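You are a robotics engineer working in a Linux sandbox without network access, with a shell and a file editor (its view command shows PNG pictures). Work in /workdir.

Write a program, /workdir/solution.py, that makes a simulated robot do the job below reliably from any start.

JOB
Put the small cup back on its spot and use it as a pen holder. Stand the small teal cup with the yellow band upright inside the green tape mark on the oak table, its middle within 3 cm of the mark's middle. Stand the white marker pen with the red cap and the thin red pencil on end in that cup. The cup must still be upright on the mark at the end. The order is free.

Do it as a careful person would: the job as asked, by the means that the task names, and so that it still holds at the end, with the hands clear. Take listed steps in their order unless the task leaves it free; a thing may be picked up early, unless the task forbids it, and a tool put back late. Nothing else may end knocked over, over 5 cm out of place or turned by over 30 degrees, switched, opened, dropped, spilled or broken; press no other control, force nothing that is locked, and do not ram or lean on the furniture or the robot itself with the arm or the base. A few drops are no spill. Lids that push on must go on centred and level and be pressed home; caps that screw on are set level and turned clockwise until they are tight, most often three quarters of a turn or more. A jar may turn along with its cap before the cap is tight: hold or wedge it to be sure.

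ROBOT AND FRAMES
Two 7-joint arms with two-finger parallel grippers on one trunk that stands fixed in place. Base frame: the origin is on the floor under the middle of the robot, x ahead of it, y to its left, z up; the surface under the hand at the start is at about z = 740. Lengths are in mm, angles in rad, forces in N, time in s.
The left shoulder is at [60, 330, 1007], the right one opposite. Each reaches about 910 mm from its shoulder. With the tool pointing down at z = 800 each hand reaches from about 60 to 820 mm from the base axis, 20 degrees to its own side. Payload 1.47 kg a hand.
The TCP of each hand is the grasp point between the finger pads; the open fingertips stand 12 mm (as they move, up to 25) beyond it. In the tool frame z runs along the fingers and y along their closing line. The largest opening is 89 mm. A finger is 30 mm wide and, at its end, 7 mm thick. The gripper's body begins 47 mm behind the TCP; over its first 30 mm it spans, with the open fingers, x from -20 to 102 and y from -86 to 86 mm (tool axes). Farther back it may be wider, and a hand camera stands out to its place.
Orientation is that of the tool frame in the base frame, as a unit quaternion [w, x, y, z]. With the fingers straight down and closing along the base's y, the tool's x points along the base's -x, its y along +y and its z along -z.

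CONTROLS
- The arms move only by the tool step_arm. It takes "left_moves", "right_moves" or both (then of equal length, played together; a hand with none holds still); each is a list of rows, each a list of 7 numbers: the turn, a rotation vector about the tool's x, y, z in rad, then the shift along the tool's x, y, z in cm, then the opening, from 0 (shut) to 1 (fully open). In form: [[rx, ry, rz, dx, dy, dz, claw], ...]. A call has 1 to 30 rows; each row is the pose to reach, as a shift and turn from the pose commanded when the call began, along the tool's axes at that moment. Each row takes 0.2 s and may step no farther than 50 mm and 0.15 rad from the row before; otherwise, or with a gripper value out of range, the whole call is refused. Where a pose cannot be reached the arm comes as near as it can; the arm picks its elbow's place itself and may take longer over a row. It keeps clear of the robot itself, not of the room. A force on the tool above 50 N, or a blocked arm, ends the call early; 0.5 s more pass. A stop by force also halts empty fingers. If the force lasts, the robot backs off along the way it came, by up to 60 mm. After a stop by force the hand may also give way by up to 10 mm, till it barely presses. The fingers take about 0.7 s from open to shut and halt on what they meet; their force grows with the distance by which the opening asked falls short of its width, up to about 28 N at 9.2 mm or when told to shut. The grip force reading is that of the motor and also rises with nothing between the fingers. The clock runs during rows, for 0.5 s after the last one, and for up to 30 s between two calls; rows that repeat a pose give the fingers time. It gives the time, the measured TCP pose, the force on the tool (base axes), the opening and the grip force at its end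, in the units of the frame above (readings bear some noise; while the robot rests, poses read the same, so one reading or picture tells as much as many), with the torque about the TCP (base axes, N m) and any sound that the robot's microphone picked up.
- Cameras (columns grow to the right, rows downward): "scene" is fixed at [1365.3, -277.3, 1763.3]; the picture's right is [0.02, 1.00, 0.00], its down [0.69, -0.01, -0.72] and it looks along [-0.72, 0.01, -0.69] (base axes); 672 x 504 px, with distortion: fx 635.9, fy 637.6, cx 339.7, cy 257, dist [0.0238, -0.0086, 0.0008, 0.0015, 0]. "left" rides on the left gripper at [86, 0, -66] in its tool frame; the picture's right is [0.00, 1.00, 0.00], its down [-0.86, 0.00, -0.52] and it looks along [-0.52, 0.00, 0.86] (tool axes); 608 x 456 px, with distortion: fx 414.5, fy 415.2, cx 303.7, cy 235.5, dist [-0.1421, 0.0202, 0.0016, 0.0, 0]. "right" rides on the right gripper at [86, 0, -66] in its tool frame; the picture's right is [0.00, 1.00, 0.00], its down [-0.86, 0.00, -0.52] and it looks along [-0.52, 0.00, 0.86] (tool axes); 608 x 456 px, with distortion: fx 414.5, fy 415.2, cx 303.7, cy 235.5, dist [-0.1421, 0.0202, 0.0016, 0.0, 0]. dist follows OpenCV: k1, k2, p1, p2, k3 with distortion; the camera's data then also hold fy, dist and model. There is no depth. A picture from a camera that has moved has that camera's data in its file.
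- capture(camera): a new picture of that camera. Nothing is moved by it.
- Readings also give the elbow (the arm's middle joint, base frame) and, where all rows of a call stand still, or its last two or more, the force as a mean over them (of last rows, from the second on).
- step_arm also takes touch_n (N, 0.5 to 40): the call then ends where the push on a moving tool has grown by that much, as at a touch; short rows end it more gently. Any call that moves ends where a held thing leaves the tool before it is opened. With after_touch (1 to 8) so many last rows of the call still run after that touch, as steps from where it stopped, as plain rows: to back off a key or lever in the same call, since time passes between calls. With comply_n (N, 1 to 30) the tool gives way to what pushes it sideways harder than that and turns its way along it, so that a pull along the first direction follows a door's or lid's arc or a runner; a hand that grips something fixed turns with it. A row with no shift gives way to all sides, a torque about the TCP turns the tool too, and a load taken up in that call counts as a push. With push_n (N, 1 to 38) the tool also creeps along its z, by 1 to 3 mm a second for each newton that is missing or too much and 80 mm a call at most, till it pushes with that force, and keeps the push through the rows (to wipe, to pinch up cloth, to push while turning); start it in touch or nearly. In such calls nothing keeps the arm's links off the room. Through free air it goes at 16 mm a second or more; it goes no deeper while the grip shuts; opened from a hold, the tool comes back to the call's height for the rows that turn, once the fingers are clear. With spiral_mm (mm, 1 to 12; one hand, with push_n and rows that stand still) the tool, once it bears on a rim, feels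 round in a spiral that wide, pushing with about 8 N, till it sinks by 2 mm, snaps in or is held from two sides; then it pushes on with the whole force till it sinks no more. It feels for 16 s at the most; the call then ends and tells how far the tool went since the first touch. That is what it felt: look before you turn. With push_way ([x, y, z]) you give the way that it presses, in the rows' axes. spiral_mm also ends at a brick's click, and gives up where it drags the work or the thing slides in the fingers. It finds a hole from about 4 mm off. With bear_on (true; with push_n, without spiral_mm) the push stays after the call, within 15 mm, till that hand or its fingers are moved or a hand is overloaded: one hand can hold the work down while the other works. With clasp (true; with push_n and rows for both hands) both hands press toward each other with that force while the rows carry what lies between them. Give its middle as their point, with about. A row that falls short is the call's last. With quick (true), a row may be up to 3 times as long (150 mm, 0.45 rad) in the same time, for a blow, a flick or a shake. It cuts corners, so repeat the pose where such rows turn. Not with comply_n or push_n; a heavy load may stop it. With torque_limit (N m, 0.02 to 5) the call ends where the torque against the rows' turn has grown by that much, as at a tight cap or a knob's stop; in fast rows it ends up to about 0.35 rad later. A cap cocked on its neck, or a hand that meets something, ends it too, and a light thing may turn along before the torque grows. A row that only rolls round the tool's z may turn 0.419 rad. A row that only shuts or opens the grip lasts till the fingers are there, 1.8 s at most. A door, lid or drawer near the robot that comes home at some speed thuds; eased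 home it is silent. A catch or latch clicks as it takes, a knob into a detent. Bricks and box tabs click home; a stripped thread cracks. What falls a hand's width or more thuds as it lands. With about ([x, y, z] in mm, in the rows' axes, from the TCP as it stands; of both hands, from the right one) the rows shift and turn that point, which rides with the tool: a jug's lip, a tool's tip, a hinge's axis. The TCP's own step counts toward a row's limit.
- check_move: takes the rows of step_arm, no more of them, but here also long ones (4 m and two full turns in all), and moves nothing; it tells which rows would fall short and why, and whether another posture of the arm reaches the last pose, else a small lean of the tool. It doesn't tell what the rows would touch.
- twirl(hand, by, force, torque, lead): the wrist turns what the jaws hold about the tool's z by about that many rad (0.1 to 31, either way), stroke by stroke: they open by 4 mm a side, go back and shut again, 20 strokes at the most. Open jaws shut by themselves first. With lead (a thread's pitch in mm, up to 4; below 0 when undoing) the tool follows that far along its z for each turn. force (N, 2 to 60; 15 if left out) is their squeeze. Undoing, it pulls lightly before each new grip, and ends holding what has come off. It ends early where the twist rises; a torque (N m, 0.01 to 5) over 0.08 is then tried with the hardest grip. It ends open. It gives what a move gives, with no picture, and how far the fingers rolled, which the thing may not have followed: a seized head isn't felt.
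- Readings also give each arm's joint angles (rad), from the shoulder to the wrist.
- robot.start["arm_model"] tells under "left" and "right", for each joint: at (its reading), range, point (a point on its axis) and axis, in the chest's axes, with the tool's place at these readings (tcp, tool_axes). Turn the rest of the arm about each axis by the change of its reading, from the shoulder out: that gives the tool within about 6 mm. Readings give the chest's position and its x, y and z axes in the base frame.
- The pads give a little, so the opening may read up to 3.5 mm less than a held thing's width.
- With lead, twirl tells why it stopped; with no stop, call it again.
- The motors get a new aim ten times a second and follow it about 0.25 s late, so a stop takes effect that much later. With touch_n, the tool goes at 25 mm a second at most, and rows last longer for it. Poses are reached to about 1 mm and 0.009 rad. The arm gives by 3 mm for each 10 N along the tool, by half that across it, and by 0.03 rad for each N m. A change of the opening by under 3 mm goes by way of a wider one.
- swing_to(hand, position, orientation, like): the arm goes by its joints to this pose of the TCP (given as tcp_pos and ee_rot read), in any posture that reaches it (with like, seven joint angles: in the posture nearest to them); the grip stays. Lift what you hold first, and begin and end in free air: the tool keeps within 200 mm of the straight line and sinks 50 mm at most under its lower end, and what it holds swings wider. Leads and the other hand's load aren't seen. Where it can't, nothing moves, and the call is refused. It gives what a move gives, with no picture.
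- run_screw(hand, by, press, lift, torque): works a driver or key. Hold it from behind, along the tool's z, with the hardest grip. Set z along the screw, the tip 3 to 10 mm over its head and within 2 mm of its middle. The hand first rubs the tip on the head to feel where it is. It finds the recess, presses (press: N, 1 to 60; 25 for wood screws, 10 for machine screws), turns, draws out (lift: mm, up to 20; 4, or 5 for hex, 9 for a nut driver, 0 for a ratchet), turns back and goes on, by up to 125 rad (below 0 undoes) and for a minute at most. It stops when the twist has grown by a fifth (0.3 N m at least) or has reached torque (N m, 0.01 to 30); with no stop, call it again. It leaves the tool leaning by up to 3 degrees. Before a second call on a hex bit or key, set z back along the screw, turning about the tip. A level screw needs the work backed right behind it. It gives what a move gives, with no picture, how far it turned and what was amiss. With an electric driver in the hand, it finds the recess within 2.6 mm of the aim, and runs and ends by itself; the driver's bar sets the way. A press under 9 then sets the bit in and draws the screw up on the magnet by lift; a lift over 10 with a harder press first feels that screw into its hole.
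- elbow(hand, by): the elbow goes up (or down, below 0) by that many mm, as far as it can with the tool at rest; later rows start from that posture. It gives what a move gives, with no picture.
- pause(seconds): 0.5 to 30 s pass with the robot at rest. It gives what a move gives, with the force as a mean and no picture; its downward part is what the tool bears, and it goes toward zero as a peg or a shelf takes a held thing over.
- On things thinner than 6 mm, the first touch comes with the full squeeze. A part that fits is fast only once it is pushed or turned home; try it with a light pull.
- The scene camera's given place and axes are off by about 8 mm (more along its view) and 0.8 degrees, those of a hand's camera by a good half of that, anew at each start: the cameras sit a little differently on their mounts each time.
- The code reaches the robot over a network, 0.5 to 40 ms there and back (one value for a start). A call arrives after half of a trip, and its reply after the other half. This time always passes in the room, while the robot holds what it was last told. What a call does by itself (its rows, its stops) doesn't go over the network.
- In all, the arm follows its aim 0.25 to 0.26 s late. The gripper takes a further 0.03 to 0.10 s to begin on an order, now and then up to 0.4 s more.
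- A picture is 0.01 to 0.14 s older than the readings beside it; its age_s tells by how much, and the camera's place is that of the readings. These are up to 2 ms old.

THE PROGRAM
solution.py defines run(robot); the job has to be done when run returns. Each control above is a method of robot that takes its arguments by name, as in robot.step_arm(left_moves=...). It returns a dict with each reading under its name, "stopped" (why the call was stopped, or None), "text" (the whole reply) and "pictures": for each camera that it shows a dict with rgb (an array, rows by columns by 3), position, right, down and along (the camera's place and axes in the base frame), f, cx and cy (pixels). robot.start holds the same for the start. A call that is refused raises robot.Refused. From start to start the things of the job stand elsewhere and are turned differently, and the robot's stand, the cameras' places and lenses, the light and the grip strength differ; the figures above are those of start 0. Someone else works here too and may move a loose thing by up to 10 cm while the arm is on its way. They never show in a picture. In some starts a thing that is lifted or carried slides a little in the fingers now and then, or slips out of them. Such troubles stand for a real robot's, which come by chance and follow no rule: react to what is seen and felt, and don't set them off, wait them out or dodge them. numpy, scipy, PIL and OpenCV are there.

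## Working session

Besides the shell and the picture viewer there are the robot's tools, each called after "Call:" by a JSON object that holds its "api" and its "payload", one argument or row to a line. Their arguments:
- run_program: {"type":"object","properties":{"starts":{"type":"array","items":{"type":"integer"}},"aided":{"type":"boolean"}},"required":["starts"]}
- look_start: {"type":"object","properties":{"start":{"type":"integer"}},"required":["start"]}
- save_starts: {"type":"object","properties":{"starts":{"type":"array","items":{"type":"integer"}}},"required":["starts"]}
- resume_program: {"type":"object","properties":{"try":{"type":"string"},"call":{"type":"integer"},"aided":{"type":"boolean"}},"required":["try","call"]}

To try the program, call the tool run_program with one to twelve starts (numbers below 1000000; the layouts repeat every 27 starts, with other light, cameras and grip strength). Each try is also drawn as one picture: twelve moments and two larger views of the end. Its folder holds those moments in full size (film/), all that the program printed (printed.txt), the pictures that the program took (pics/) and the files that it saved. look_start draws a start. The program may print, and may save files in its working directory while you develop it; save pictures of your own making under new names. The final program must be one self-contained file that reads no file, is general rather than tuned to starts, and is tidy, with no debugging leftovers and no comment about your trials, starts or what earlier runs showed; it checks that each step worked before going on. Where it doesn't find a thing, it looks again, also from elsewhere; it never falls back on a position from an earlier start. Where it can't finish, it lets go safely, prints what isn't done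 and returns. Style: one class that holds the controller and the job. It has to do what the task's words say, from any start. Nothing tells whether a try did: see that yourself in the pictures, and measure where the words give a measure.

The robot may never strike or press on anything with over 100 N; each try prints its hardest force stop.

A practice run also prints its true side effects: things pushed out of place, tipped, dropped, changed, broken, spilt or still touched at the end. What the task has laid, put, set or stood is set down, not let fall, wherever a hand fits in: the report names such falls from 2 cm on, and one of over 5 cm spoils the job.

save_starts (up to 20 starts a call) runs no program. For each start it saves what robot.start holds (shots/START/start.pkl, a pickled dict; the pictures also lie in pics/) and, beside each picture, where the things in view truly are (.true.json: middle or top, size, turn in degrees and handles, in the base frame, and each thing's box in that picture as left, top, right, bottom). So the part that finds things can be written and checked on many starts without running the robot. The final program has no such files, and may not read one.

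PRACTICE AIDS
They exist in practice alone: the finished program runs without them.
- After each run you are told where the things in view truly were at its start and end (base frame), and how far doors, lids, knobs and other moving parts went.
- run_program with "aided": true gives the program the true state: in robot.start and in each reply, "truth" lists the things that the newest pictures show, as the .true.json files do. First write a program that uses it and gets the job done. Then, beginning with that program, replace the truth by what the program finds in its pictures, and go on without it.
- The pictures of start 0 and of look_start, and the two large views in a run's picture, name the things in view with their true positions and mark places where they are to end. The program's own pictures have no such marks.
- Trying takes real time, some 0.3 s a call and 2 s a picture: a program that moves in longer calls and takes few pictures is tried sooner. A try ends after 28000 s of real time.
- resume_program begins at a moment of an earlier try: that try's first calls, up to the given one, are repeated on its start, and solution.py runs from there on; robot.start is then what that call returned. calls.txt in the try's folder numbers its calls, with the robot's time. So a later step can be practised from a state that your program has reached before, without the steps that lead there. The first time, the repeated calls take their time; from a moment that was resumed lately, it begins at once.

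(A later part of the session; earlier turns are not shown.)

```bash
cd /workdir && cat build.sh && sh build.sh final && wc -l final.py solution.py && sed -n 1,330p final.py
```

```text
cat src/head.py src/see.py src/find.py src/motion.py src/job.py > final.py
if [ "$1" = final ]; then cp final.py solution.py; else cat final.py src/debug.py $1 > solution.py; fi
  1072 final.py
  1072 solution.py
  2144 total
"""Stand the small cup on its tape mark and stand the marker pen and the pencil in it.

Lengths are in mm, angles in rad, places in the base frame. The cup and both pens are
cylinders. A cylinder's state is (x, y, z, heading, roll, lean): the middle of its foot,
then its turns about z, x and y. With lean 0 it stands; with lean pi/2 it lies with its
top toward the heading. A grip is the tool's pose in the frame of the thing it holds.
"""
import itertools

import cv2
import numpy as np
from scipy import ndimage
from scipy.spatial import ConvexHull
from scipy.spatial.transform import Rotation, Slerp

HANDS = ("left", "right")
CAMERAS = ("left", "right", "scene")
PENS = ("marker", "pencil")
TABLE = 740.0
FIELD = ((60.0, 1100.0), (-800.0, 800.0))
CELL = 6.0
TALLEST = 160.0
LENGTH = {"cup": 81.0, "marker": 135.0, "pencil": 172.0}
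RADIUS = {"cup": 32.5, "marker": 8.7, "pencil": 3.8}
# The colour bands of each thing, as (upper end, paint).
BANDS = {"cup": ((32, "teal"), (57, "yellow"), (81, "teal")),
         "marker": ((8, "red"), (88, "white"), (135, "red")),
         "pencil": ((8, "red"), (21, "other"), (156, "red"), (172, "other"))}
PAINTS = ("red", "white", "teal", "yellow", "other")
# The likeness from which a thing counts as seen in one picture.
SEEN = {"cup": 0.11, "marker": 0.36, "pencil": 0.2}
MARK_SIZE = (118.0, 131.0)
CUP_BORE = 31.0
CUP_FLOOR = 4.0
WIDE = 89.0
OPENING = {"cup": WIDE, "marker": 44.0, "pencil": 34.0}
HOVER = 95.0
LIFTS = (16.0, 36.0, 70.0, 115.0, 170.0)
REST = np.array([0.2, -0.35, 0.0, 1.7, 0.1, 1.15, 0.15])
# Turns of the joints, from rest, for a look at the table's near edge and for further looks.
NEAR_LOOK = (0, 0, 0, 0, 0, 0.45, 0)
FURTHER_LOOKS = ((0, 0.45, 0, 0, 0, -0.45, 0), (0, 0.3, 0, 0, 0, -0.6, -0.6), (0, 0.2, 0, 0.3, 0, -0.2, 0.6))
UP = np.array([0.0, 0.0, 1.0])


class PenHolderJob:
    """Sees the table, plans the arms' ways and does the job step by step."""

    def __init__(self, robot):
        self.robot = robot
        self.now = robot.start
        self.model = robot.start["arm_model"]
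        self.aim = {hand: self.tool_pose(hand) for hand in HANDS}
        self.opening = {hand: WIDE for hand in HANDS}
        self.held = None  # (name, hand, grip)
        self.where = {}  # the state of each thing, as last seen
        self.stood = set()  # the pens that were felt down onto the cup's floor
        self.mark = None
        self.tape = False
        # Until the table has been looked at, no place counts as over it and all of it as full.
        self.outline = np.array([[0.0, 0.0, 1000.0]])
        self.clutter = np.arange(-TALLEST, 100, CELL)[None, None]
        self.leeway = 0.0
        self.stretch = False
        self.setbacks = 0
        self.mount_error = {camera: np.zeros((2, 3)) for camera in CAMERAS}
        self.skins = {name: self.skin(name) for name in BANDS}
        self.random = np.random.default_rng(0)

    # ---------------------------------------------------------------- geometry

    @staticmethod
    def frames(states):
        """The 4 x 4 poses of cylinder states."""
        states = np.asarray(states, float)
        flat = states.reshape(-1, 6)
        poses = np.tile(np.eye(4), (len(flat), 1, 1))
        poses[:, :3, :3] = Rotation.from_euler("ZXY", flat[:, 3:]).as_matrix()
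        poses[:, :3, 3] = flat[:, :3]
        return poses.reshape(*states.shape[:-1], 4, 4)

    @staticmethod
    def state_of(pose):
        return np.r_[pose[:3, 3], Rotation.from_matrix(pose[:3, :3]).as_euler("ZXY")]

    @staticmethod
    def placed(poses, points):
        """Points given in the frames of poses, in the base frame."""
        return points @ np.swapaxes(poses[..., :3, :3], -1, -2) + poses[..., None, :3, 3]

    @staticmethod
    def shifted(poses, shift):
        poses = np.array(poses)
        poses[..., :3, 3] += shift
        return poses

    def backed_off(self, poses, distance):
        """Tool poses drawn back along the fingers."""
        return self.shifted(poses, -distance * poses[..., :3, 2])

    @staticmethod
    def wrapped(angle):
        return (angle + np.pi) % (2 * np.pi) - np.pi

    @staticmethod
    def combinations(*values):
        return np.stack(np.meshgrid(*values, indexing="ij"), -1).reshape(-1, len(values)).astype(float)

    def axis_points(self, name, states, count):
        return self.placed(self.frames(states), np.linspace(0, LENGTH[name], count)[:, None] * UP)

    def end_for_end(self, name, state):
        """The state of a lying thing with its other end as the foot."""
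        top = self.axis_points(name, state, 2)[1]
        return np.r_[top, self.wrapped(state[3] + np.pi), 0.0, state[5]]

    @staticmethod
    def cylinder_distance(points, foot, top, radius):
        length = np.linalg.norm(top - foot)
        offset = points - (foot + top) / 2
        along = offset @ ((top - foot) / length)
        beyond = np.abs(along) - length / 2
        beside = np.sqrt(np.maximum((offset ** 2).sum(-1) - along ** 2, 0)) - radius
        inside = np.minimum(np.maximum(beyond, beside), 0)
        return np.hypot(np.maximum(beyond, 0), np.maximum(beside, 0)) + inside


    # ---------------------------------------------------------------- pictures

    @staticmethod
    def ramp(values, zero, one):
        return np.clip((values - zero) / (one - zero), 0, 1)

    def view_of(self, camera, picture):
        """A picture with its camera's data and its colours, which are judged against the table's own."""
        red, green, blue = cv2.split(np.log(cv2.GaussianBlur(np.float32(picture["rgb"]), (0, 0), 0.6) + 8))
        tints = red - green, green - blue, np.maximum(red, green)
        oak = (tints[0] > -0.05) & (tints[1] > np.maximum(tints[0], 0.2)) & (tints[1] < 0.9) & (green > 4.2)
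        ruddy, warm, light = (tint - np.median(tint[oak] if oak.any() else tint) for tint in tints)
        redness, ramp = ruddy - 0.4 * warm, self.ramp
        plain = ramp(redness, -0.2, -0.1) * ramp(redness, 0.22, 0.09)
        colours = {"wood": plain * ramp(warm, -0.27, -0.17) * ramp(light, -1.1, -0.8),
                   "lit wood": plain * ramp(warm, -0.2, -0.1) * ramp(light, -0.5, -0.3),
                   "green": ramp(ruddy, -0.25, -0.55) * ramp(warm + 0.35 * ruddy, -0.05, 0.05),
                   "red": ramp(redness, 0.1, 0.4) * ramp(light, -1.3, -0.9) * ramp(warm, 0.25, 0.1),
                   "white": plain * ramp(warm, -0.2, -0.3) * ramp(light, -0.7, -0.25),
                   "teal": ramp(redness, -0.08, -0.25) * ramp(warm, 0.1, -0.1) * ramp(light, -1.6, -1.3),
                   "yellow": ramp(redness, -0.12, -0.3) * ramp(warm, 0.1, 0.4) * ramp(ruddy, -0.5, -0.3)}
        colours["table"] = np.maximum(colours["wood"], colours["green"])
        colours["other"] = 0.15 * (1 - colours["table"])
        return {"camera": camera, "colours": colours, "brightness": green + blue,
                "position": np.array(picture["position"], float),
                "axes": np.array([picture["right"], picture["down"], picture["along"]], float),
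                "lens": np.array([[picture["f"], 0, picture["cx"]], [0, picture["fy"], picture["cy"]], [0, 0, 1]]),
                "distortion": np.array(picture["dist"], float)}

    def look(self, *cameras):
        return [self.view_of(camera, self.robot.capture(camera=camera)["pictures"][camera]) for camera in cameras]

    def camera_pose(self, view):
        """The camera's place and axes, corrected for the way it sits on its mount."""
        shift, turn = self.mount_error[view["camera"]]
        return view["position"] + shift @ view["axes"], cv2.Rodrigues(-turn)[0] @ view["axes"]

    def pixels(self, view, points):
        """The columns and rows at which points show, and whether they are in the picture."""
        position, axes = self.camera_pose(view)
        x, y, z = np.moveaxis(np.float32((points - position) @ axes.T), -1, 0)
        x, y = x / np.maximum(z, 1), y / np.maximum(z, 1)
        k1, k2, p1, p2, k3 = view["distortion"].tolist()
        (fx, _, cx), (_, fy, cy), _ = view["lens"].tolist()
        square = np.minimum(x * x + y * y, 2)
        gain = 1 + square * (k1 + square * (k2 + square * k3)) + 2 * (p1 * y + p2 * x)
        columns, rows = fx * (x * gain + p2 * square) + cx, fy * (y * gain + p1 * square) + cy
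        height, width = view["brightness"].shape
        return columns, rows, (square < 2) & (columns > 0) & (columns < width - 1) & (rows > 0) & (rows < height - 1)

    def sampled(self, view, layer, grid):
        """A layer of a picture at a grid of points; 0 outside the picture."""
        columns, rows, inside = self.pixels(view, grid)
        return cv2.remap(np.float32(layer), columns * inside, rows * inside, cv2.INTER_LINEAR) * inside

    def at_height(self, view, pixel, height):
        """The point at a height above the table that shows at a pixel."""
        position, axes = self.camera_pose(view)
        ray = np.r_[cv2.undistortPoints(np.array([[pixel]], float), view["lens"], view["distortion"])[0, 0], 1] @ axes
        return position + ray * (TABLE + height - position[2]) / min(ray[2], -0.01)

    @staticmethod
    def table_grid(step):
        x, y = np.meshgrid(*(np.arange(low, high, step) for low, high in FIELD), indexing="ij")
        return np.stack([x, y, np.full(x.shape, TABLE)], -1)

    def calibrate(self, views):
        """Find how the cameras sit on their mounts, by bringing the wood grain of all views to agree."""
        step, half, reach = 2.0, 20, 22
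        grid, grains, bare = self.table_grid(step), [], []
        for view in views:
            flat = self.sampled(view, view["brightness"], grid)
            grains.append(cv2.GaussianBlur(flat, (0, 0), 1) - cv2.GaussianBlur(flat, (0, 0), 3))
            wood = self.sampled(view, view["colours"]["wood"], grid)
            bare.append(ndimage.minimum_filter(wood, 2 * half + 10, mode="constant") > 0.2)

        def slopes(view, point):
            ray = point - view["position"]
            moves = np.r_[view["axes"], np.cross(view["axes"], ray)]
            rows = np.zeros((2, len(CAMERAS), 6))
            rows[:, CAMERAS.index(view["camera"])] = (moves - moves[:, 2:] * ray / ray[2])[:, :2].T
            return rows.reshape(2, -1)

        spread = np.concatenate([[5.0] * 3 + [0.008] * 3 if camera in HANDS else [10.0] * 3 + [0.016] * 3
                                 for camera in CAMERAS])
        equations, gaps, span = [np.zeros((2, len(spread)))], [np.zeros(2)], half + reach
        cells = list(itertools.product(*(range(span, size - span, 30) for size in grid.shape[:2])))
        for (a, b), (i, j) in itertools.product(itertools.combinations(range(len(views)), 2), cells):
            if bare[a][i, j] and bare[b][i, j]:
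                fit = cv2.matchTemplate(grains[b][i - span:i + span, j - span:j + span],
                                        grains[a][i - half:i + half, j - half:j + half], cv2.TM_CCOEFF_NORMED)
                peak = np.maximum(fit - 0.85 * fit.max(), 0)
                if fit.max() > 0.6 and ndimage.label(peak)[1] == 1:
                    equations.append((slopes(views[a], grid[i, j]) - slopes(views[b], grid[i, j])) * spread)
                    gaps.append((np.array(ndimage.center_of_mass(peak)) - reach) * step)
        equations, gaps, errors = np.array(equations), np.array(gaps), np.zeros(len(spread))
        for scale in np.geomspace(30, 1.5, 15):
            weights = 1 / (1 + ((gaps - equations @ errors) ** 2).sum(1) / scale ** 2) ** 2
            normal = np.einsum("n,nai,naj->ij", weights, equations, equations) + 9 * np.eye(len(spread))
            errors = np.linalg.solve(normal, np.einsum("n,nai,na->i", weights, equations, gaps))
        self.mount_error = dict(zip(CAMERAS, (errors * spread).reshape(-1, 2, 3)))

    # --------------------------------------------------------------- the table

    def find_table(self, views):
        """The table's outline, as the edges (normal, offset) of the hull of its wood."""
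        grid = self.table_grid(CELL)
        wood = [self.sampled(view, view["colours"]["lit wood"], grid) > 0.7 for view in views]
        labels, count = ndimage.label(np.any([ndimage.binary_opening(mask, iterations=3) for mask in wood], 0))
        if not count:
            raise RuntimeError("the table isn't in sight")
        self.outline = ConvexHull(grid[labels == 1 + np.bincount(labels.ravel())[1:].argmax(), :2]).equations

    def table_distance(self, points):
        """How far points lie beyond the table's edge; below 0 over the table."""
        return (points[..., :2] @ self.outline[:, :2].T + self.outline[:, 2]).max(-1)

    def find_mark(self, views):
        """The middle of the open green frame. Tape once seen is kept, since the cup may hide some of it."""
        grid = self.table_grid(2.0)
        green, wood = (np.max([self.sampled(view, view["colours"][colour], grid) for view in views], 0)
                       for colour in ("green", "lit wood"))
        self.tape |= ndimage.binary_opening((green > 0.6) & (wood < 0.9), iterations=2)
        labels, count = ndimage.label(ndimage.maximum_filter(self.tape, 34))
        least = 45.0
        for label in range(1, count + 1):
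            points = np.float32(grid[self.tape & (labels == label), :2])
            middle, size, _ = cv2.minAreaRect(points)
            misfit = np.abs(np.sort(size) - MARK_SIZE).sum()
            if misfit < least and 4 * len(points) < 0.7 * np.prod(size) and self.table_distance(points).max() < 0:
                self.mark, least = (2 * np.array(middle) + points.mean(0)) / 3, misfit

    def map_clutter(self, views):
        """Map the other things on the table: they fill the space through which no view sees the table."""
        def hidden(points):
            return np.max([self.sampled(view, view["colours"]["table"], points) for view in views], 0) < 0.7

        grid = self.table_grid(CELL)
        beside = np.full(grid.shape[:2], np.inf)
        for name, state in self.where.items():
            if not self.in_cup(name):
                for point in self.axis_points(name, state, 16):
                    beside = np.minimum(beside, np.linalg.norm(grid[..., :2] - point[:2], axis=2) - RADIUS[name])
        feet = hidden(grid) & (beside > 12) & (self.table_distance(grid) < -2 * CELL)
        feet = ndimage.binary_opening(feet, np.ones((2, 2)))
        feet = ndimage.binary_propagation(feet & (beside > 45), mask=feet)
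        near = (ndimage.distance_transform_edt(~feet, CELL) <= 30) & (beside > 12)
        heights = np.arange(0, TALLEST + 100, CELL)
        filled = np.dstack([near & hidden(grid + height * UP) for height in heights[heights < TALLEST]])
        filled = ndimage.binary_propagation(feet[..., None] & (heights[heights < TALLEST] == 0), mask=filled)
        free = heights > np.where(filled, heights[heights < TALLEST], -1).max(2, keepdims=True)
        free[0, 0, 0] = False
        self.clutter = ndimage.distance_transform_edt(free, CELL) - CELL / 2

    def clutter_distance(self, points):
        cells = (points - [FIELD[0][0], FIELD[1][0], TABLE]) / CELL
        return ndimage.map_coordinates(self.clutter, np.moveaxis(cells, -1, 0), order=1, mode="nearest")

    # ------------------------------------------------------ the cup and the pens

    @staticmethod
    def skin(name):
        """Patches of a thing's surface: place, normal, paint (with either end as the foot) and two weights.

        A patch counts for the thing where a picture shows its paint, and against it where that shows the table.
        """
        length, radius = LENGTH[name], RADIUS[name]
        ends = [end for end, _ in BANDS[name]]
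        paints = np.array([PAINTS.index(paint) for _, paint in BANDS[name]])
        places, normals, painted, weights = [], [], [], []

        def spiral(count):
            turns = np.arange(count) * np.pi * (3 - np.sqrt(5))
            return (np.arange(count) + 0.5) / count, np.c_[np.cos(turns), np.sin(turns), np.zeros(count)]

        def add(place, normal, paint, area, weight):
            places.append(place)
            normals.append(np.broadcast_to(normal, place.shape))
            painted.append(np.broadcast_to(paint, (2, len(place))))
            weights.append(np.outer(weight, np.full(len(place), area / (2 * radius * length * len(place)))))

        # Round a pen lies a wider shell in which its paint counts against it, so that broad things don't pass.
        shells = [(radius, (1.0, 1.0))] if name == "cup" else [(radius, (1.6, 1.0)), (2 * radius + 5, (-0.6, 0.0))]
        share, outward = spiral(320 if name == "cup" else 220)
        for width, weight in shells:
            side = paints[np.searchsorted(ends, length * np.array([share, 1 - share]))]
            add(width * outward + np.outer(length * share, UP), outward, side, 2 * np.pi * width * length, weight)
        share, outward = spiral(200 if name == "cup" else 16)
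        for end in (0, 1):
            face = paints[[-end, end - 1], None]
            if name == "cup":
                face = np.where(share > 0.8, face, PAINTS.index("other")) if end else PAINTS.index("white")
            add(radius * np.sqrt(share)[:, None] * outward + end * length * UP, (2 * end - 1) * UP, face,
                np.pi * radius ** 2, (1.0, 1.0))
        # The pencil's ferrule and point look much like the table, so they count neither way.
        telling = (np.hstack(painted) != PAINTS.index("other")) | (name == "cup")
        weights = np.hstack(weights)[:, None, None] * telling[:, None]
        return np.vstack(places), np.vstack(normals), np.hstack(painted), weights

    def likeness(self, name, views, poses):
        """How well a thing at each of these poses explains the views: up to about 1 for each view."""
        places, normals, paints, (paint_weights, table_weights) = self.skins[name]
        points, normals = self.placed(poses, places), normals @ np.swapaxes(poses[:, :3, :3], 1, 2)
```

```bash
cd /workdir && sed -n 330,700p final.py
```

```text
        points, normals = self.placed(poses, places), normals @ np.swapaxes(poses[:, :3, :3], 1, 2)
        total = np.zeros((2, len(poses)))
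        for view in views:
            columns, rows, inside = self.pixels(view, points)
            columns, rows = np.intp(columns * inside + 0.5), np.intp(rows * inside + 0.5)
            sight = view["position"] - points
            facing = np.einsum("hpi,hpi->hp", normals, sight) / np.sqrt(np.einsum("hpi,hpi->hp", sight, sight))
            layers = np.array([view["colours"][paint] for paint in PAINTS])
            votes = (paint_weights * layers[paints[:, None], rows, columns]
                     - table_weights * view["colours"]["table"][rows, columns])
            total += (votes * (np.maximum(facing, 0) * inside)).sum(2)
        return total.max(0) if name in PENS else total[0]

    def fit(self, name, views, poses_of, seeds, spread):
        """Refine the best seeds, which poses_of turns into poses; gives the best likeness and its pose."""
        def likeness(values):
            parts = np.array_split(values, len(values) // 200 + 1)
            return np.concatenate([self.likeness(name, views, poses_of(part)) for part in parts])

        if not len(seeds):
            return 0.0, None
        best = seeds[np.argsort(-likeness(seeds))[:8]]
        for scale in np.geomspace(1, 0.08, 9):
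            trials = np.repeat(best, 14, 0)
            trials = np.r_[best, trials + scale * np.array(spread) * self.random.normal(size=trials.shape)]
            scores = likeness(trials)
            best = trials[np.argsort(-scores)[:8]]
        return scores.max(), poses_of(best[:1])[0]

    def fit_standing(self, views, places):
        def poses_of(values):
            return self.frames(np.c_[values, np.tile([TABLE, 0, 0, 0], (len(values), 1))])

        around = self.combinations((0, -20, 20), (0, -20, 20))
        return self.fit("cup", views, poses_of, (places[:, None] + around).reshape(-1, 2), (10, 10))

    def fit_lying(self, name, views, places, height=0.0):
        """Fit a thing that lies level, on the table or that much higher, with its axis over one of the places."""
        def poses_of(values):
            x, y, heading, reach = values.T
            foot = x - reach * np.cos(heading), y - reach * np.sin(heading), TABLE + height + RADIUS[name]
            return self.frames(np.transpose(np.broadcast_arrays(*foot, heading, 0, np.pi / 2)))

        slim = RADIUS[name] / LENGTH[name]
        headings = np.arange(0, 2 * np.pi if name == "cup" else np.pi, 0.06 + 1.2 * slim)
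        seeds = self.combinations(range(len(places)), headings, LENGTH[name] * np.array([0.2, 0.5, 0.8]))
        seeds = np.c_[places[seeds[:, 0].astype(int)], seeds[:, 1:]]
        return self.fit(name, views, poses_of, seeds, (2 + 20 * slim, 2 + 20 * slim, 0.04 + 0.5 * slim, 14))

    def fit_in_cup(self, pen, views):
        """Fit a pen by where it stands on the cup's floor and where it passes its mouth."""
        def poses_of(values):
            spots = values.reshape(-1, 2, 2)
            spots = spots / np.maximum(1, np.linalg.norm(spots, axis=2, keepdims=True) / (CUP_BORE - RADIUS[pen]))
            foot = *(self.where["cup"][:2] + spots[:, 0]).T, TABLE + CUP_FLOOR + 0.3 * RADIUS[pen]
            x, y = (spots[:, 1] - spots[:, 0]).T
            lean = np.arctan2(np.hypot(x, y), LENGTH["cup"] - CUP_FLOOR)
            return self.frames(np.transpose(np.broadcast_arrays(*foot, np.arctan2(y, x), 0, lean)))

        return self.fit(pen, views, poses_of, self.random.uniform(-CUP_BORE, CUP_BORE, (5000, 4)), (6, 6, 6, 6))

    def fit_near(self, name, views, pose, pivot, spread):
        """Fit a thing that may have shifted and turned a little from a pose, in the frame of a pivot."""
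        def poses_of(values):
            return pivot @ self.frames(values) @ np.linalg.inv(pivot) @ pose

        seeds = np.linspace(0, 3, 700)[:, None] * spread * self.random.normal(size=(700, 6))
        return self.fit(name, views, poses_of, seeds, spread)

    def blobs(self, views, colours, height):
        """Places over the table at which patches of these colours show, if they are at that height."""
        places = np.zeros((0, 2))
        for view, colour in itertools.product(views, colours):
            mask = np.uint8(cv2.blur(view["colours"][colour], (3, 3)) > 0.3)
            _, _, sizes, middles = cv2.connectedComponentsWithStats(mask)
            for middle in middles[1:][sizes[1:, cv2.CC_STAT_AREA] > 25]:
                place = self.at_height(view, middle, height)[:2]
                if self.table_distance(place) < 25 and np.all(np.linalg.norm(places - place, axis=1) > 8):
                    places = np.vstack([places, place])
        return places

    def without_marker(self, view):
        """A view with the red at the marker's ends taken out, so that it can't pass for the pencil."""
        places, red = self.skins["marker"][0], view["colours"]["red"].copy()
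        body = places[np.hypot(*places[:, :2].T) < RADIUS["marker"] + 1]
        columns, rows, inside = self.pixels(view, self.placed(self.frames(self.where["marker"]), body))
        for end in (0, LENGTH["marker"]):
            cap = inside & (np.abs(body[:, 2] - end) < 50)
            if cap.any():
                hull = cv2.convexHull(np.int32(np.c_[columns, rows][cap].round()))
                cv2.fillConvexPoly(red, hull, 0)
                cv2.polylines(red, [hull], True, 0, 2)
        return {**view, "colours": {**view["colours"], "red": red}}

    def find(self, name, views):
        """Note where a thing is, however it stands or lies; tells whether the views show it."""
        if name == "pencil" and "marker" in self.where:
            views = [self.without_marker(view) for view in views]
        if name == "cup":
            places = self.blobs(views, ("teal", "yellow"), 55)
            fits = [(*self.fit_standing(views, places), 3.0), (*self.fit_lying(name, views, places), 3.0)]
        else:
            fits = [(*self.fit_lying(name, views, self.blobs(views, ["red"], RADIUS[name])), 2.5)]
        if name in PENS and self.stands("cup"):
            places = self.blobs(views, ["red"], LENGTH["cup"] + RADIUS[name])
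            places = places[np.linalg.norm(places - self.where["cup"][:2], axis=1) < 80]
            fits += [(*self.fit_lying(name, views, places, LENGTH["cup"]), 2.5),
                     (*self.fit_in_cup(name, views), 0.8 if name in self.stood else 1.8)]
        likeness, pose, pictures = max(fits, key=lambda fit: fit[0] / fit[2])
        if likeness < pictures * SEEN[name]:
            return False
        self.where[name] = self.state_of(pose)
        if not self.stands(name):
            self.stood.discard(name)
        return True

    def follow(self, name, views):
        """Refine where a thing is; tells whether it is still about where it was."""
        pose = self.frames(self.where[name])
        middle = self.frames([*self.axis_points(name, self.where[name], 3)[1], self.where[name][3], 0, 0])
        spread = (6, 6, 0, 0, 0, 0) if self.stands(name) else (16, 3, 0, 0.04, 0, 0)
        likeness, found = self.fit_near(name, views, pose, middle, spread)
        moved = self.placed(found - pose, np.outer((0, LENGTH[name]), UP))
        if likeness < SEEN[name] or np.linalg.norm(moved, axis=1).max() > 22:
            return False
        self.where[name] = self.state_of(found)
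        return True

    def follow_held(self, views):
        """Correct the grip if the held thing has plainly slid or turned between the pads."""
        name, hand, grip = self.held
        pose = self.aim[hand] @ np.linalg.inv(grip)
        likeness, found = self.fit_near(name, views, pose, self.backed_off(self.aim[hand], -18), (6, 0.7, 3, 0, 0, 0.1))
        if likeness > 1.3 * max(self.likeness(name, views, pose[None])[0], 0) + SEEN[name]:
            self.held = (name, hand, np.linalg.inv(found) @ self.aim[hand])

    # -------------------------------------------------------------- kinematics

    def tool_pose(self, hand):
        pose = np.eye(4)
        pose[:3, :3] = Rotation.from_quat(np.roll(self.now[f"{hand}_ee_rot"], -1)).as_matrix()
        pose[:3, 3] = self.now[f"{hand}_tcp_pos"]
        return pose

    def joints(self, hand):
        return np.array(self.now[f"{hand}_joint angles"], float)

    def forward(self, hand, joints):
        """Tool poses, joint places and joint axes for rows of joint angles."""
        model = self.model[hand]
        turn = np.tile(np.eye(3), (len(joints), 1, 1))
        shift = np.array(self.robot.start["chest position"], float)
        places, axes = [], []
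        for point, axis, angle in zip(np.array(model["point"]), np.array(model["axis"]), (joints - model["at"]).T):
            places.append(turn @ point + shift)
            axes.append(turn @ axis)
            turn = turn @ Rotation.from_rotvec(angle[:, None] * axis).as_matrix()
            shift = places[-1] - turn @ point
        poses = np.tile(np.eye(4), (len(joints), 1, 1))
        poses[:, :3, :3] = turn @ np.transpose(model["tool_axes"])
        poses[:, :3, 3] = turn @ np.array(model["tcp"]) + shift
        return poses, np.stack(places, 1), np.stack(axes, 1)

    def track(self, hand, joints, goals, rounds, free=1.0):
        """Bring the tool to goals by the least joint motion, as the arm does; also tells the miss."""
        lever = 300.0
        for remaining in range(rounds, -1, -1):
            poses, places, axes = self.forward(hand, joints)
            turn = goals[:, :3, :3] @ np.swapaxes(poses[:, :3, :3], 1, 2)
            sine = (turn - np.swapaxes(turn, 1, 2))[:, [2, 0, 1], [1, 2, 0]] / 2
            size = np.linalg.norm(sine, axis=1) + 1e-9
            angle = np.arctan2(size, (np.trace(turn, axis1=1, axis2=2) - 1) / 2)
            error = np.c_[goals[:, :3, 3] - poses[:, :3, 3], lever * sine * (angle / size)[:, None]]
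            if not remaining:
                break
            slopes = np.concatenate([np.cross(axes, poses[:, None, :3, 3] - places), lever * axes], 2) * free
            square = np.swapaxes(slopes, 1, 2) @ slopes + 100 * np.eye(6)
            step = (slopes @ np.linalg.solve(square, error[..., None]))[..., 0]
            joints = joints + step / np.maximum(1, np.abs(step).max(1, keepdims=True) / 0.5)
        return joints, np.linalg.norm(error, axis=1)

    def postures(self, hand, goals):
        """Postures that reach tool poses, with several places of the elbow: goal numbers and joints."""
        choices = self.combinations(range(len(goals)), (-1.0, -0.5, 0.0, 0.5), (1.0, -0.6))
        index = choices[:, 0].astype(int)
        wrist = self.backed_off(goals, 247.0)[index, :2, 3] - self.model[hand]["point"][0][:2]
        bearing = np.arctan2(wrist[:, 1], wrist[:, 0]) * self.model[hand]["axis"][0][2]
        joints = np.tile([0.0, 0.5, 0.0, 1.8, 0.0, 0.0, 0.0], (len(index), 1))
        joints[:, 0] = bearing - 0.7 * choices[:, 1]
        joints[:, [2, 5]] = choices[:, 1:]
        joints, miss = self.track(hand, joints, goals[index], 24, free=(np.arange(7) != 2)[:, None])
        index, joints = index[miss < 1], self.wrapped(joints[miss < 1])
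        distinct = np.unique(np.c_[index, joints.round(1)], axis=0, return_index=True)[1]
        return index[distinct], joints[distinct]

    def rehearse(self, hand, joints, paths):
        """The postures that the arm would go through along paths of tool poses, and if it keeps to them."""
        passed, keeps = [], np.ones(len(joints), bool)
        for goals in np.swapaxes(paths, 0, 1):
            joints, miss = self.track(hand, joints, goals, 3)
            passed.append(joints)
            keeps &= miss < 3
        return np.stack(passed, 1), keeps

    # --------------------------------------------------------------- clearance

    @staticmethod
    def finger_reach(gap):
        """How far the fingertips stand beyond the TCP at an opening."""
        return 25.2 - 0.0024 * (gap - 16) ** 2

    def hand_balls(self, gap):
        """Balls (x, y, z, radius) that cover the hand, in the tool frame; the first eight are the pads."""
        tip, sides = self.finger_reach(gap), (-1, 1)
        balls = [(x, s * (gap / 2 + 5), tip - z, 7) for x in (-9, 9) for z in (6, 20) for s in sides]
        for s in sides:
            balls += [(0, s * (gap / 2 + 8), tip - z, 15) for z in (34, 52)]
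            balls += [(0, s * (47 + 0.36 * gap), -38 - 0.29 * gap, 11), (0, s * (29 + 0.45 * gap), -28 - 0.2 * gap, 11)]
            balls += [(x, s * 40, -58, 14) for x in (-10, 18)] + [(4, s * 22, -76, 32), (2, s * 16, -110, 37)]
        balls += [(0, 0, z, 44) for z in (-150, -190, -230, -265)]
        return np.array(balls + [(-42, 0, -97, 27), (93, 0, -79, 23), (60, 0, -106, 14)], float)

    def room_at(self, points, ignore):
        """How far points are from whatever stands on the table."""
        room = self.clutter_distance(points) + self.leeway
        for name, state in self.where.items():
            if name not in ignore:
                distance = self.cylinder_distance(points, *self.axis_points(name, state, 2), RADIUS[name])
                # A pen in the cup gives way, so it may be brushed at need.
                room = np.minimum(room, np.maximum(distance, 0.6 * distance + 8) if self.in_cup(name) else distance)
        return room

    def robot_parts(self, hand):
        """Cylinders round the parts of the robot that this hand could meet."""
        other = HANDS[hand == "left"]
        poses, places, _ = self.forward(other, self.joints(other)[None])
        shoulder, elbow, wrist = places[0, [0, 3, 4]]
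        parts = [(top - 300 * UP, top + 70 * UP, 75) for top in (shoulder, shoulder * [1, -1, 1])]
        gripper = self.placed(poses[0], np.array([[20, 0, 25], [20, 0, -300]]))
        return parts + [(shoulder, elbow + 60 * UP, 105), (elbow, wrist, 85), (*gripper, 95)]

    @staticmethod
    def shortage(have, need, want):
        """0 where there is as much as wanted, 1 where just what is needed, endless below that."""
        return np.where(have < need, np.inf, np.clip((want - have) / (want - need), 0, 1) ** 2)

    def strain(self, hand, joints, gap, ignore=()):
        """The cost of postures: nearness to joint limits, things, the table and the unseen room."""
        shape, joints = joints.shape[:-1], joints.reshape(-1, 7)
        poses, places, axes = self.forward(hand, joints)
        low, high = np.transpose(self.model[hand]["range"])
        low[3], high[5] = 0.45, 2.5  # the stretched elbow; the hand folded against the forearm
        cost = 3 * self.shortage(np.minimum(joints - low, high - joints), 0.15, 0.6).sum(1)

        shoulder, elbow, wrist = places[:, 0], places[:, 3], places[:, 4]
        links = [a + t * (b - a) for a, b in ((shoulder, elbow), (elbow, wrist)) for t in (0.4, 0.7)]
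        links += [elbow + s * axes[:, 3] for s in (-55, 55)] + [wrist + s * axes[:, 5] for s in (-40, 40)]
        balls = self.hand_balls(gap)
        points = np.concatenate([np.stack(links, 1), self.placed(poses, balls[:, :3])], 1)
        radii = np.r_[np.full(len(links), 50.0), balls[:, 3]]
        arm, pads = len(links), len(links) + 8

        room = self.room_at(points, ignore) - radii
        height = points[..., 2] - TABLE - radii
        cost += 4 * self.shortage(room[:, arm:].min(1), 1, 20)
        cost += 2 * self.shortage(height[:, pads:].min(1), 4, 16)
        cost += 4 * self.shortage(np.minimum(room, height)[:, :arm].min(1), 8, 50)
        for part in self.robot_parts(hand):
            cost += self.shortage((self.cylinder_distance(points, *part) - radii)[:, 2:].min(1), 10, 50)
        # Off the table nothing is known of the room, so there the arm keeps within its shoulder's width.
        outboard = np.minimum(np.abs(points[..., 1]) - np.abs(shoulder[:, None, 1]),
                              np.linalg.norm((points - shoulder[:, None])[..., :2], axis=2) - 85)
        astray = np.minimum(outboard, self.table_distance(points) + 50) + radii
        cost += 4 * self.shortage(-astray[:, :arm].max(1), -85, -25)
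        cost += 2 * self.shortage(-astray[:, arm:].max(1), -110, -20)
        return cost.reshape(shape)

    def strain_from_rest(self, hand, joints):
        """A rough cost of the ways between the resting posture and other postures."""
        return np.minimum(self.strain(hand, np.linspace(REST, joints, 7)[1:-2], WIDE).max(0), 12)

    # ---------------------------------------------------------------- planning

    def grips(self, name):
        """The ways to hold a thing and the cost of each; at full stretch also by the fingertips or askew."""
        length, radius, choices = LENGTH[name], RADIUS[name], []
        if name == "cup":
            level, depths, slants = (67, (14, 21, 28), (66, 76)) if self.stretch else (52, (6,), (0, 25, 45, 60, 75))
            for depth, slant in itertools.product(depths, np.radians(slants)):
                choices.append((level, 0.0, depth * np.sin(slant), depth * np.cos(slant), slant, slant + depth / 3))
        else:
            slants = (55, 38) if self.stretch else {"marker": (90, 75, 60, 50), "pencil": (90, 80, 70)}[name]
            levels = (length - 30, length / 2) if self.stretch else (length - 31 + 0.8 * radius,)
            skews = (0.0, -0.45, 0.45, -0.8, 0.8) if self.stretch else (0.0,)
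            for level, skew, slant in itertools.product(levels, skews, np.radians(slants)):
                # The fingers' lowest corner stays just over the table.
                height = 25 * np.sin(slant) + 13 * np.cos(slant) + 1 - radius
                offset = 25 * np.cos(slant) - 13 * np.sin(slant) if self.stretch else height / np.tan(slant)
                choices.append((level, skew, height, offset, slant, 25 * np.cos(slant) ** 2 / radius + 6 * abs(skew)))
        grips = [self.frames([0, 0, level, 0, skew, 0]) @ self.frames([-height, 0, offset, 0, 0, np.pi - slant])
                 @ self.frames([0, 0, 0, flip, 0, 0])
                 for level, skew, height, offset, slant, _ in choices for flip in (0.0, np.pi)]
        return np.array(grips), np.repeat([choice[-1] for choice in choices], 2)

    def gap_for(self, name):
        """The opening with which the fingers go round a thing."""
        return min(OPENING[name] + 26 * self.stretch, WIDE)

    def stances(self, name):
        """The states that all describe a thing as it stands or lies now."""
        state = self.where[name]
        if self.stands(name):
            return self.combinations(*state[:3], np.radians(np.arange(-180, 180, 20)), 0, 0)
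        ends = [state] if name == "cup" else [state, self.end_for_end(name, state)]
        rolls = (0.0,) if name == "pencil" else (0.0, -0.15, 0.15)
        return np.array([[*end[:4], roll, end[5]] for end in ends for roll in rolls])

    def load_of(self, name):
        """The thing and whatever travels with it."""
        return [name] + [pen for pen in PENS if name == "cup" and self.in_cup(pen)]

    def load_room(self, name, states):
        """The room round a carried thing."""
        if name == "cup":
            ring = np.linspace(0, 2 * np.pi, 8, endpoint=False)
            points, radius = np.array([(25 * np.cos(a), 25 * np.sin(a), z) for a in ring for z in (8, 40, 73)]), 10
        else:
            points, radius = np.linspace(0, LENGTH[name], 12)[:, None] * UP, RADIUS[name]
        return self.room_at(self.placed(self.frames(states), points), self.load_of(name)).min(-1) - radius

    def variety(self, count):
        """Chance costs that grow with the setbacks in a row, so that another way gets its turn."""
        return 1.5 * max(self.setbacks - 1, 0) * self.random.random(count)

    def picks(self, name, hand):
        """The better ways for a hand to take a thing: its state, the grip, the hovering posture, the cost."""
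        stances, (grips, grip_costs) = self.stances(name), self.grips(name)
        stance, grip = self.combinations(range(len(stances)), range(len(grips))).astype(int).T
        tools = self.frames(stances[stance]) @ grips[grip]
        index, joints = self.postures(hand, tools)
        if not len(index):
            return None
        stance, grip = stance[index], grip[index]
        ways = np.stack([self.backed_off(tools[index], d) for d in np.linspace(0, HOVER, 4)], 1)
        passed, keeps = self.rehearse(hand, joints, ways)
        cost = np.where(keeps, self.strain(hand, passed, self.gap_for(name), [name]).max(1), np.inf)
        cost += grip_costs[grip] + 10 * np.abs(stances[stance, 4]) + 0.15 * np.abs(joints[:, [2, 4, 6]]).sum(1)
        cost += self.strain_from_rest(hand, passed[:, -1]) + self.variety(len(tools))[index]
        order = np.argsort(cost)[:np.isfinite(cost).sum()]
        best = np.concatenate([order[grip[order] == g][:6] for g in range(len(grips))])
        return (stances[stance[best]], grips[grip[best]], passed[best, -1], cost[best]) if len(best) else None

    def routes(self, name, starts, goals, lifts, entry, steps):
        """States along which a thing is lifted, carried low, turned, raised to entry above its goal and lowered."""
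        share = np.linspace(0, 1, steps)
        early, late = np.minimum(share / 0.7, 1), np.clip((share - 0.35) / 0.65, 0, 1)
        way = starts[:, None] + np.stack([share, share, share, early, early, late], 1) * (goals - starts)[:, None]
        held_at = 0.8 * LENGTH[name] * self.frames(way)[..., :2, 2]
        way[..., :2] += held_at[:, :1] + share[:, None] * (held_at[:, -1:] - held_at[:, :1]) - held_at
        hang = RADIUS[name] * np.sin(way[..., 5])
        first = np.maximum(starts[:, 2] - hang[:, 0], TABLE + lifts)
        last = np.maximum(goals[:, 2] - hang[:, -1] + entry, TABLE + lifts)
        way[..., 2] = first[:, None] + np.minimum(late / 0.6, 1) * (last - first)[:, None] + hang
        return np.concatenate([starts[:, None], way, (way[:, -1:] + goals[:, None]) / 2, goals[:, None]], 1)

    def plan_carry(self, name, hand, picks, target):
        """The best pick and its route to one of the target's states: cost, pick number, route; or None."""
        (starts, grips, joints, pick_costs), (goals, goal_costs, entry) = picks, target
        pick, goal, winding = self.combinations(range(len(starts)), range(len(goals)), (-1, 0, 1)).astype(int).T
        turn = self.wrapped(goals[goal, 3] - starts[pick, 3]) + 2 * np.pi * winding
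        ends = goals[goal]
```

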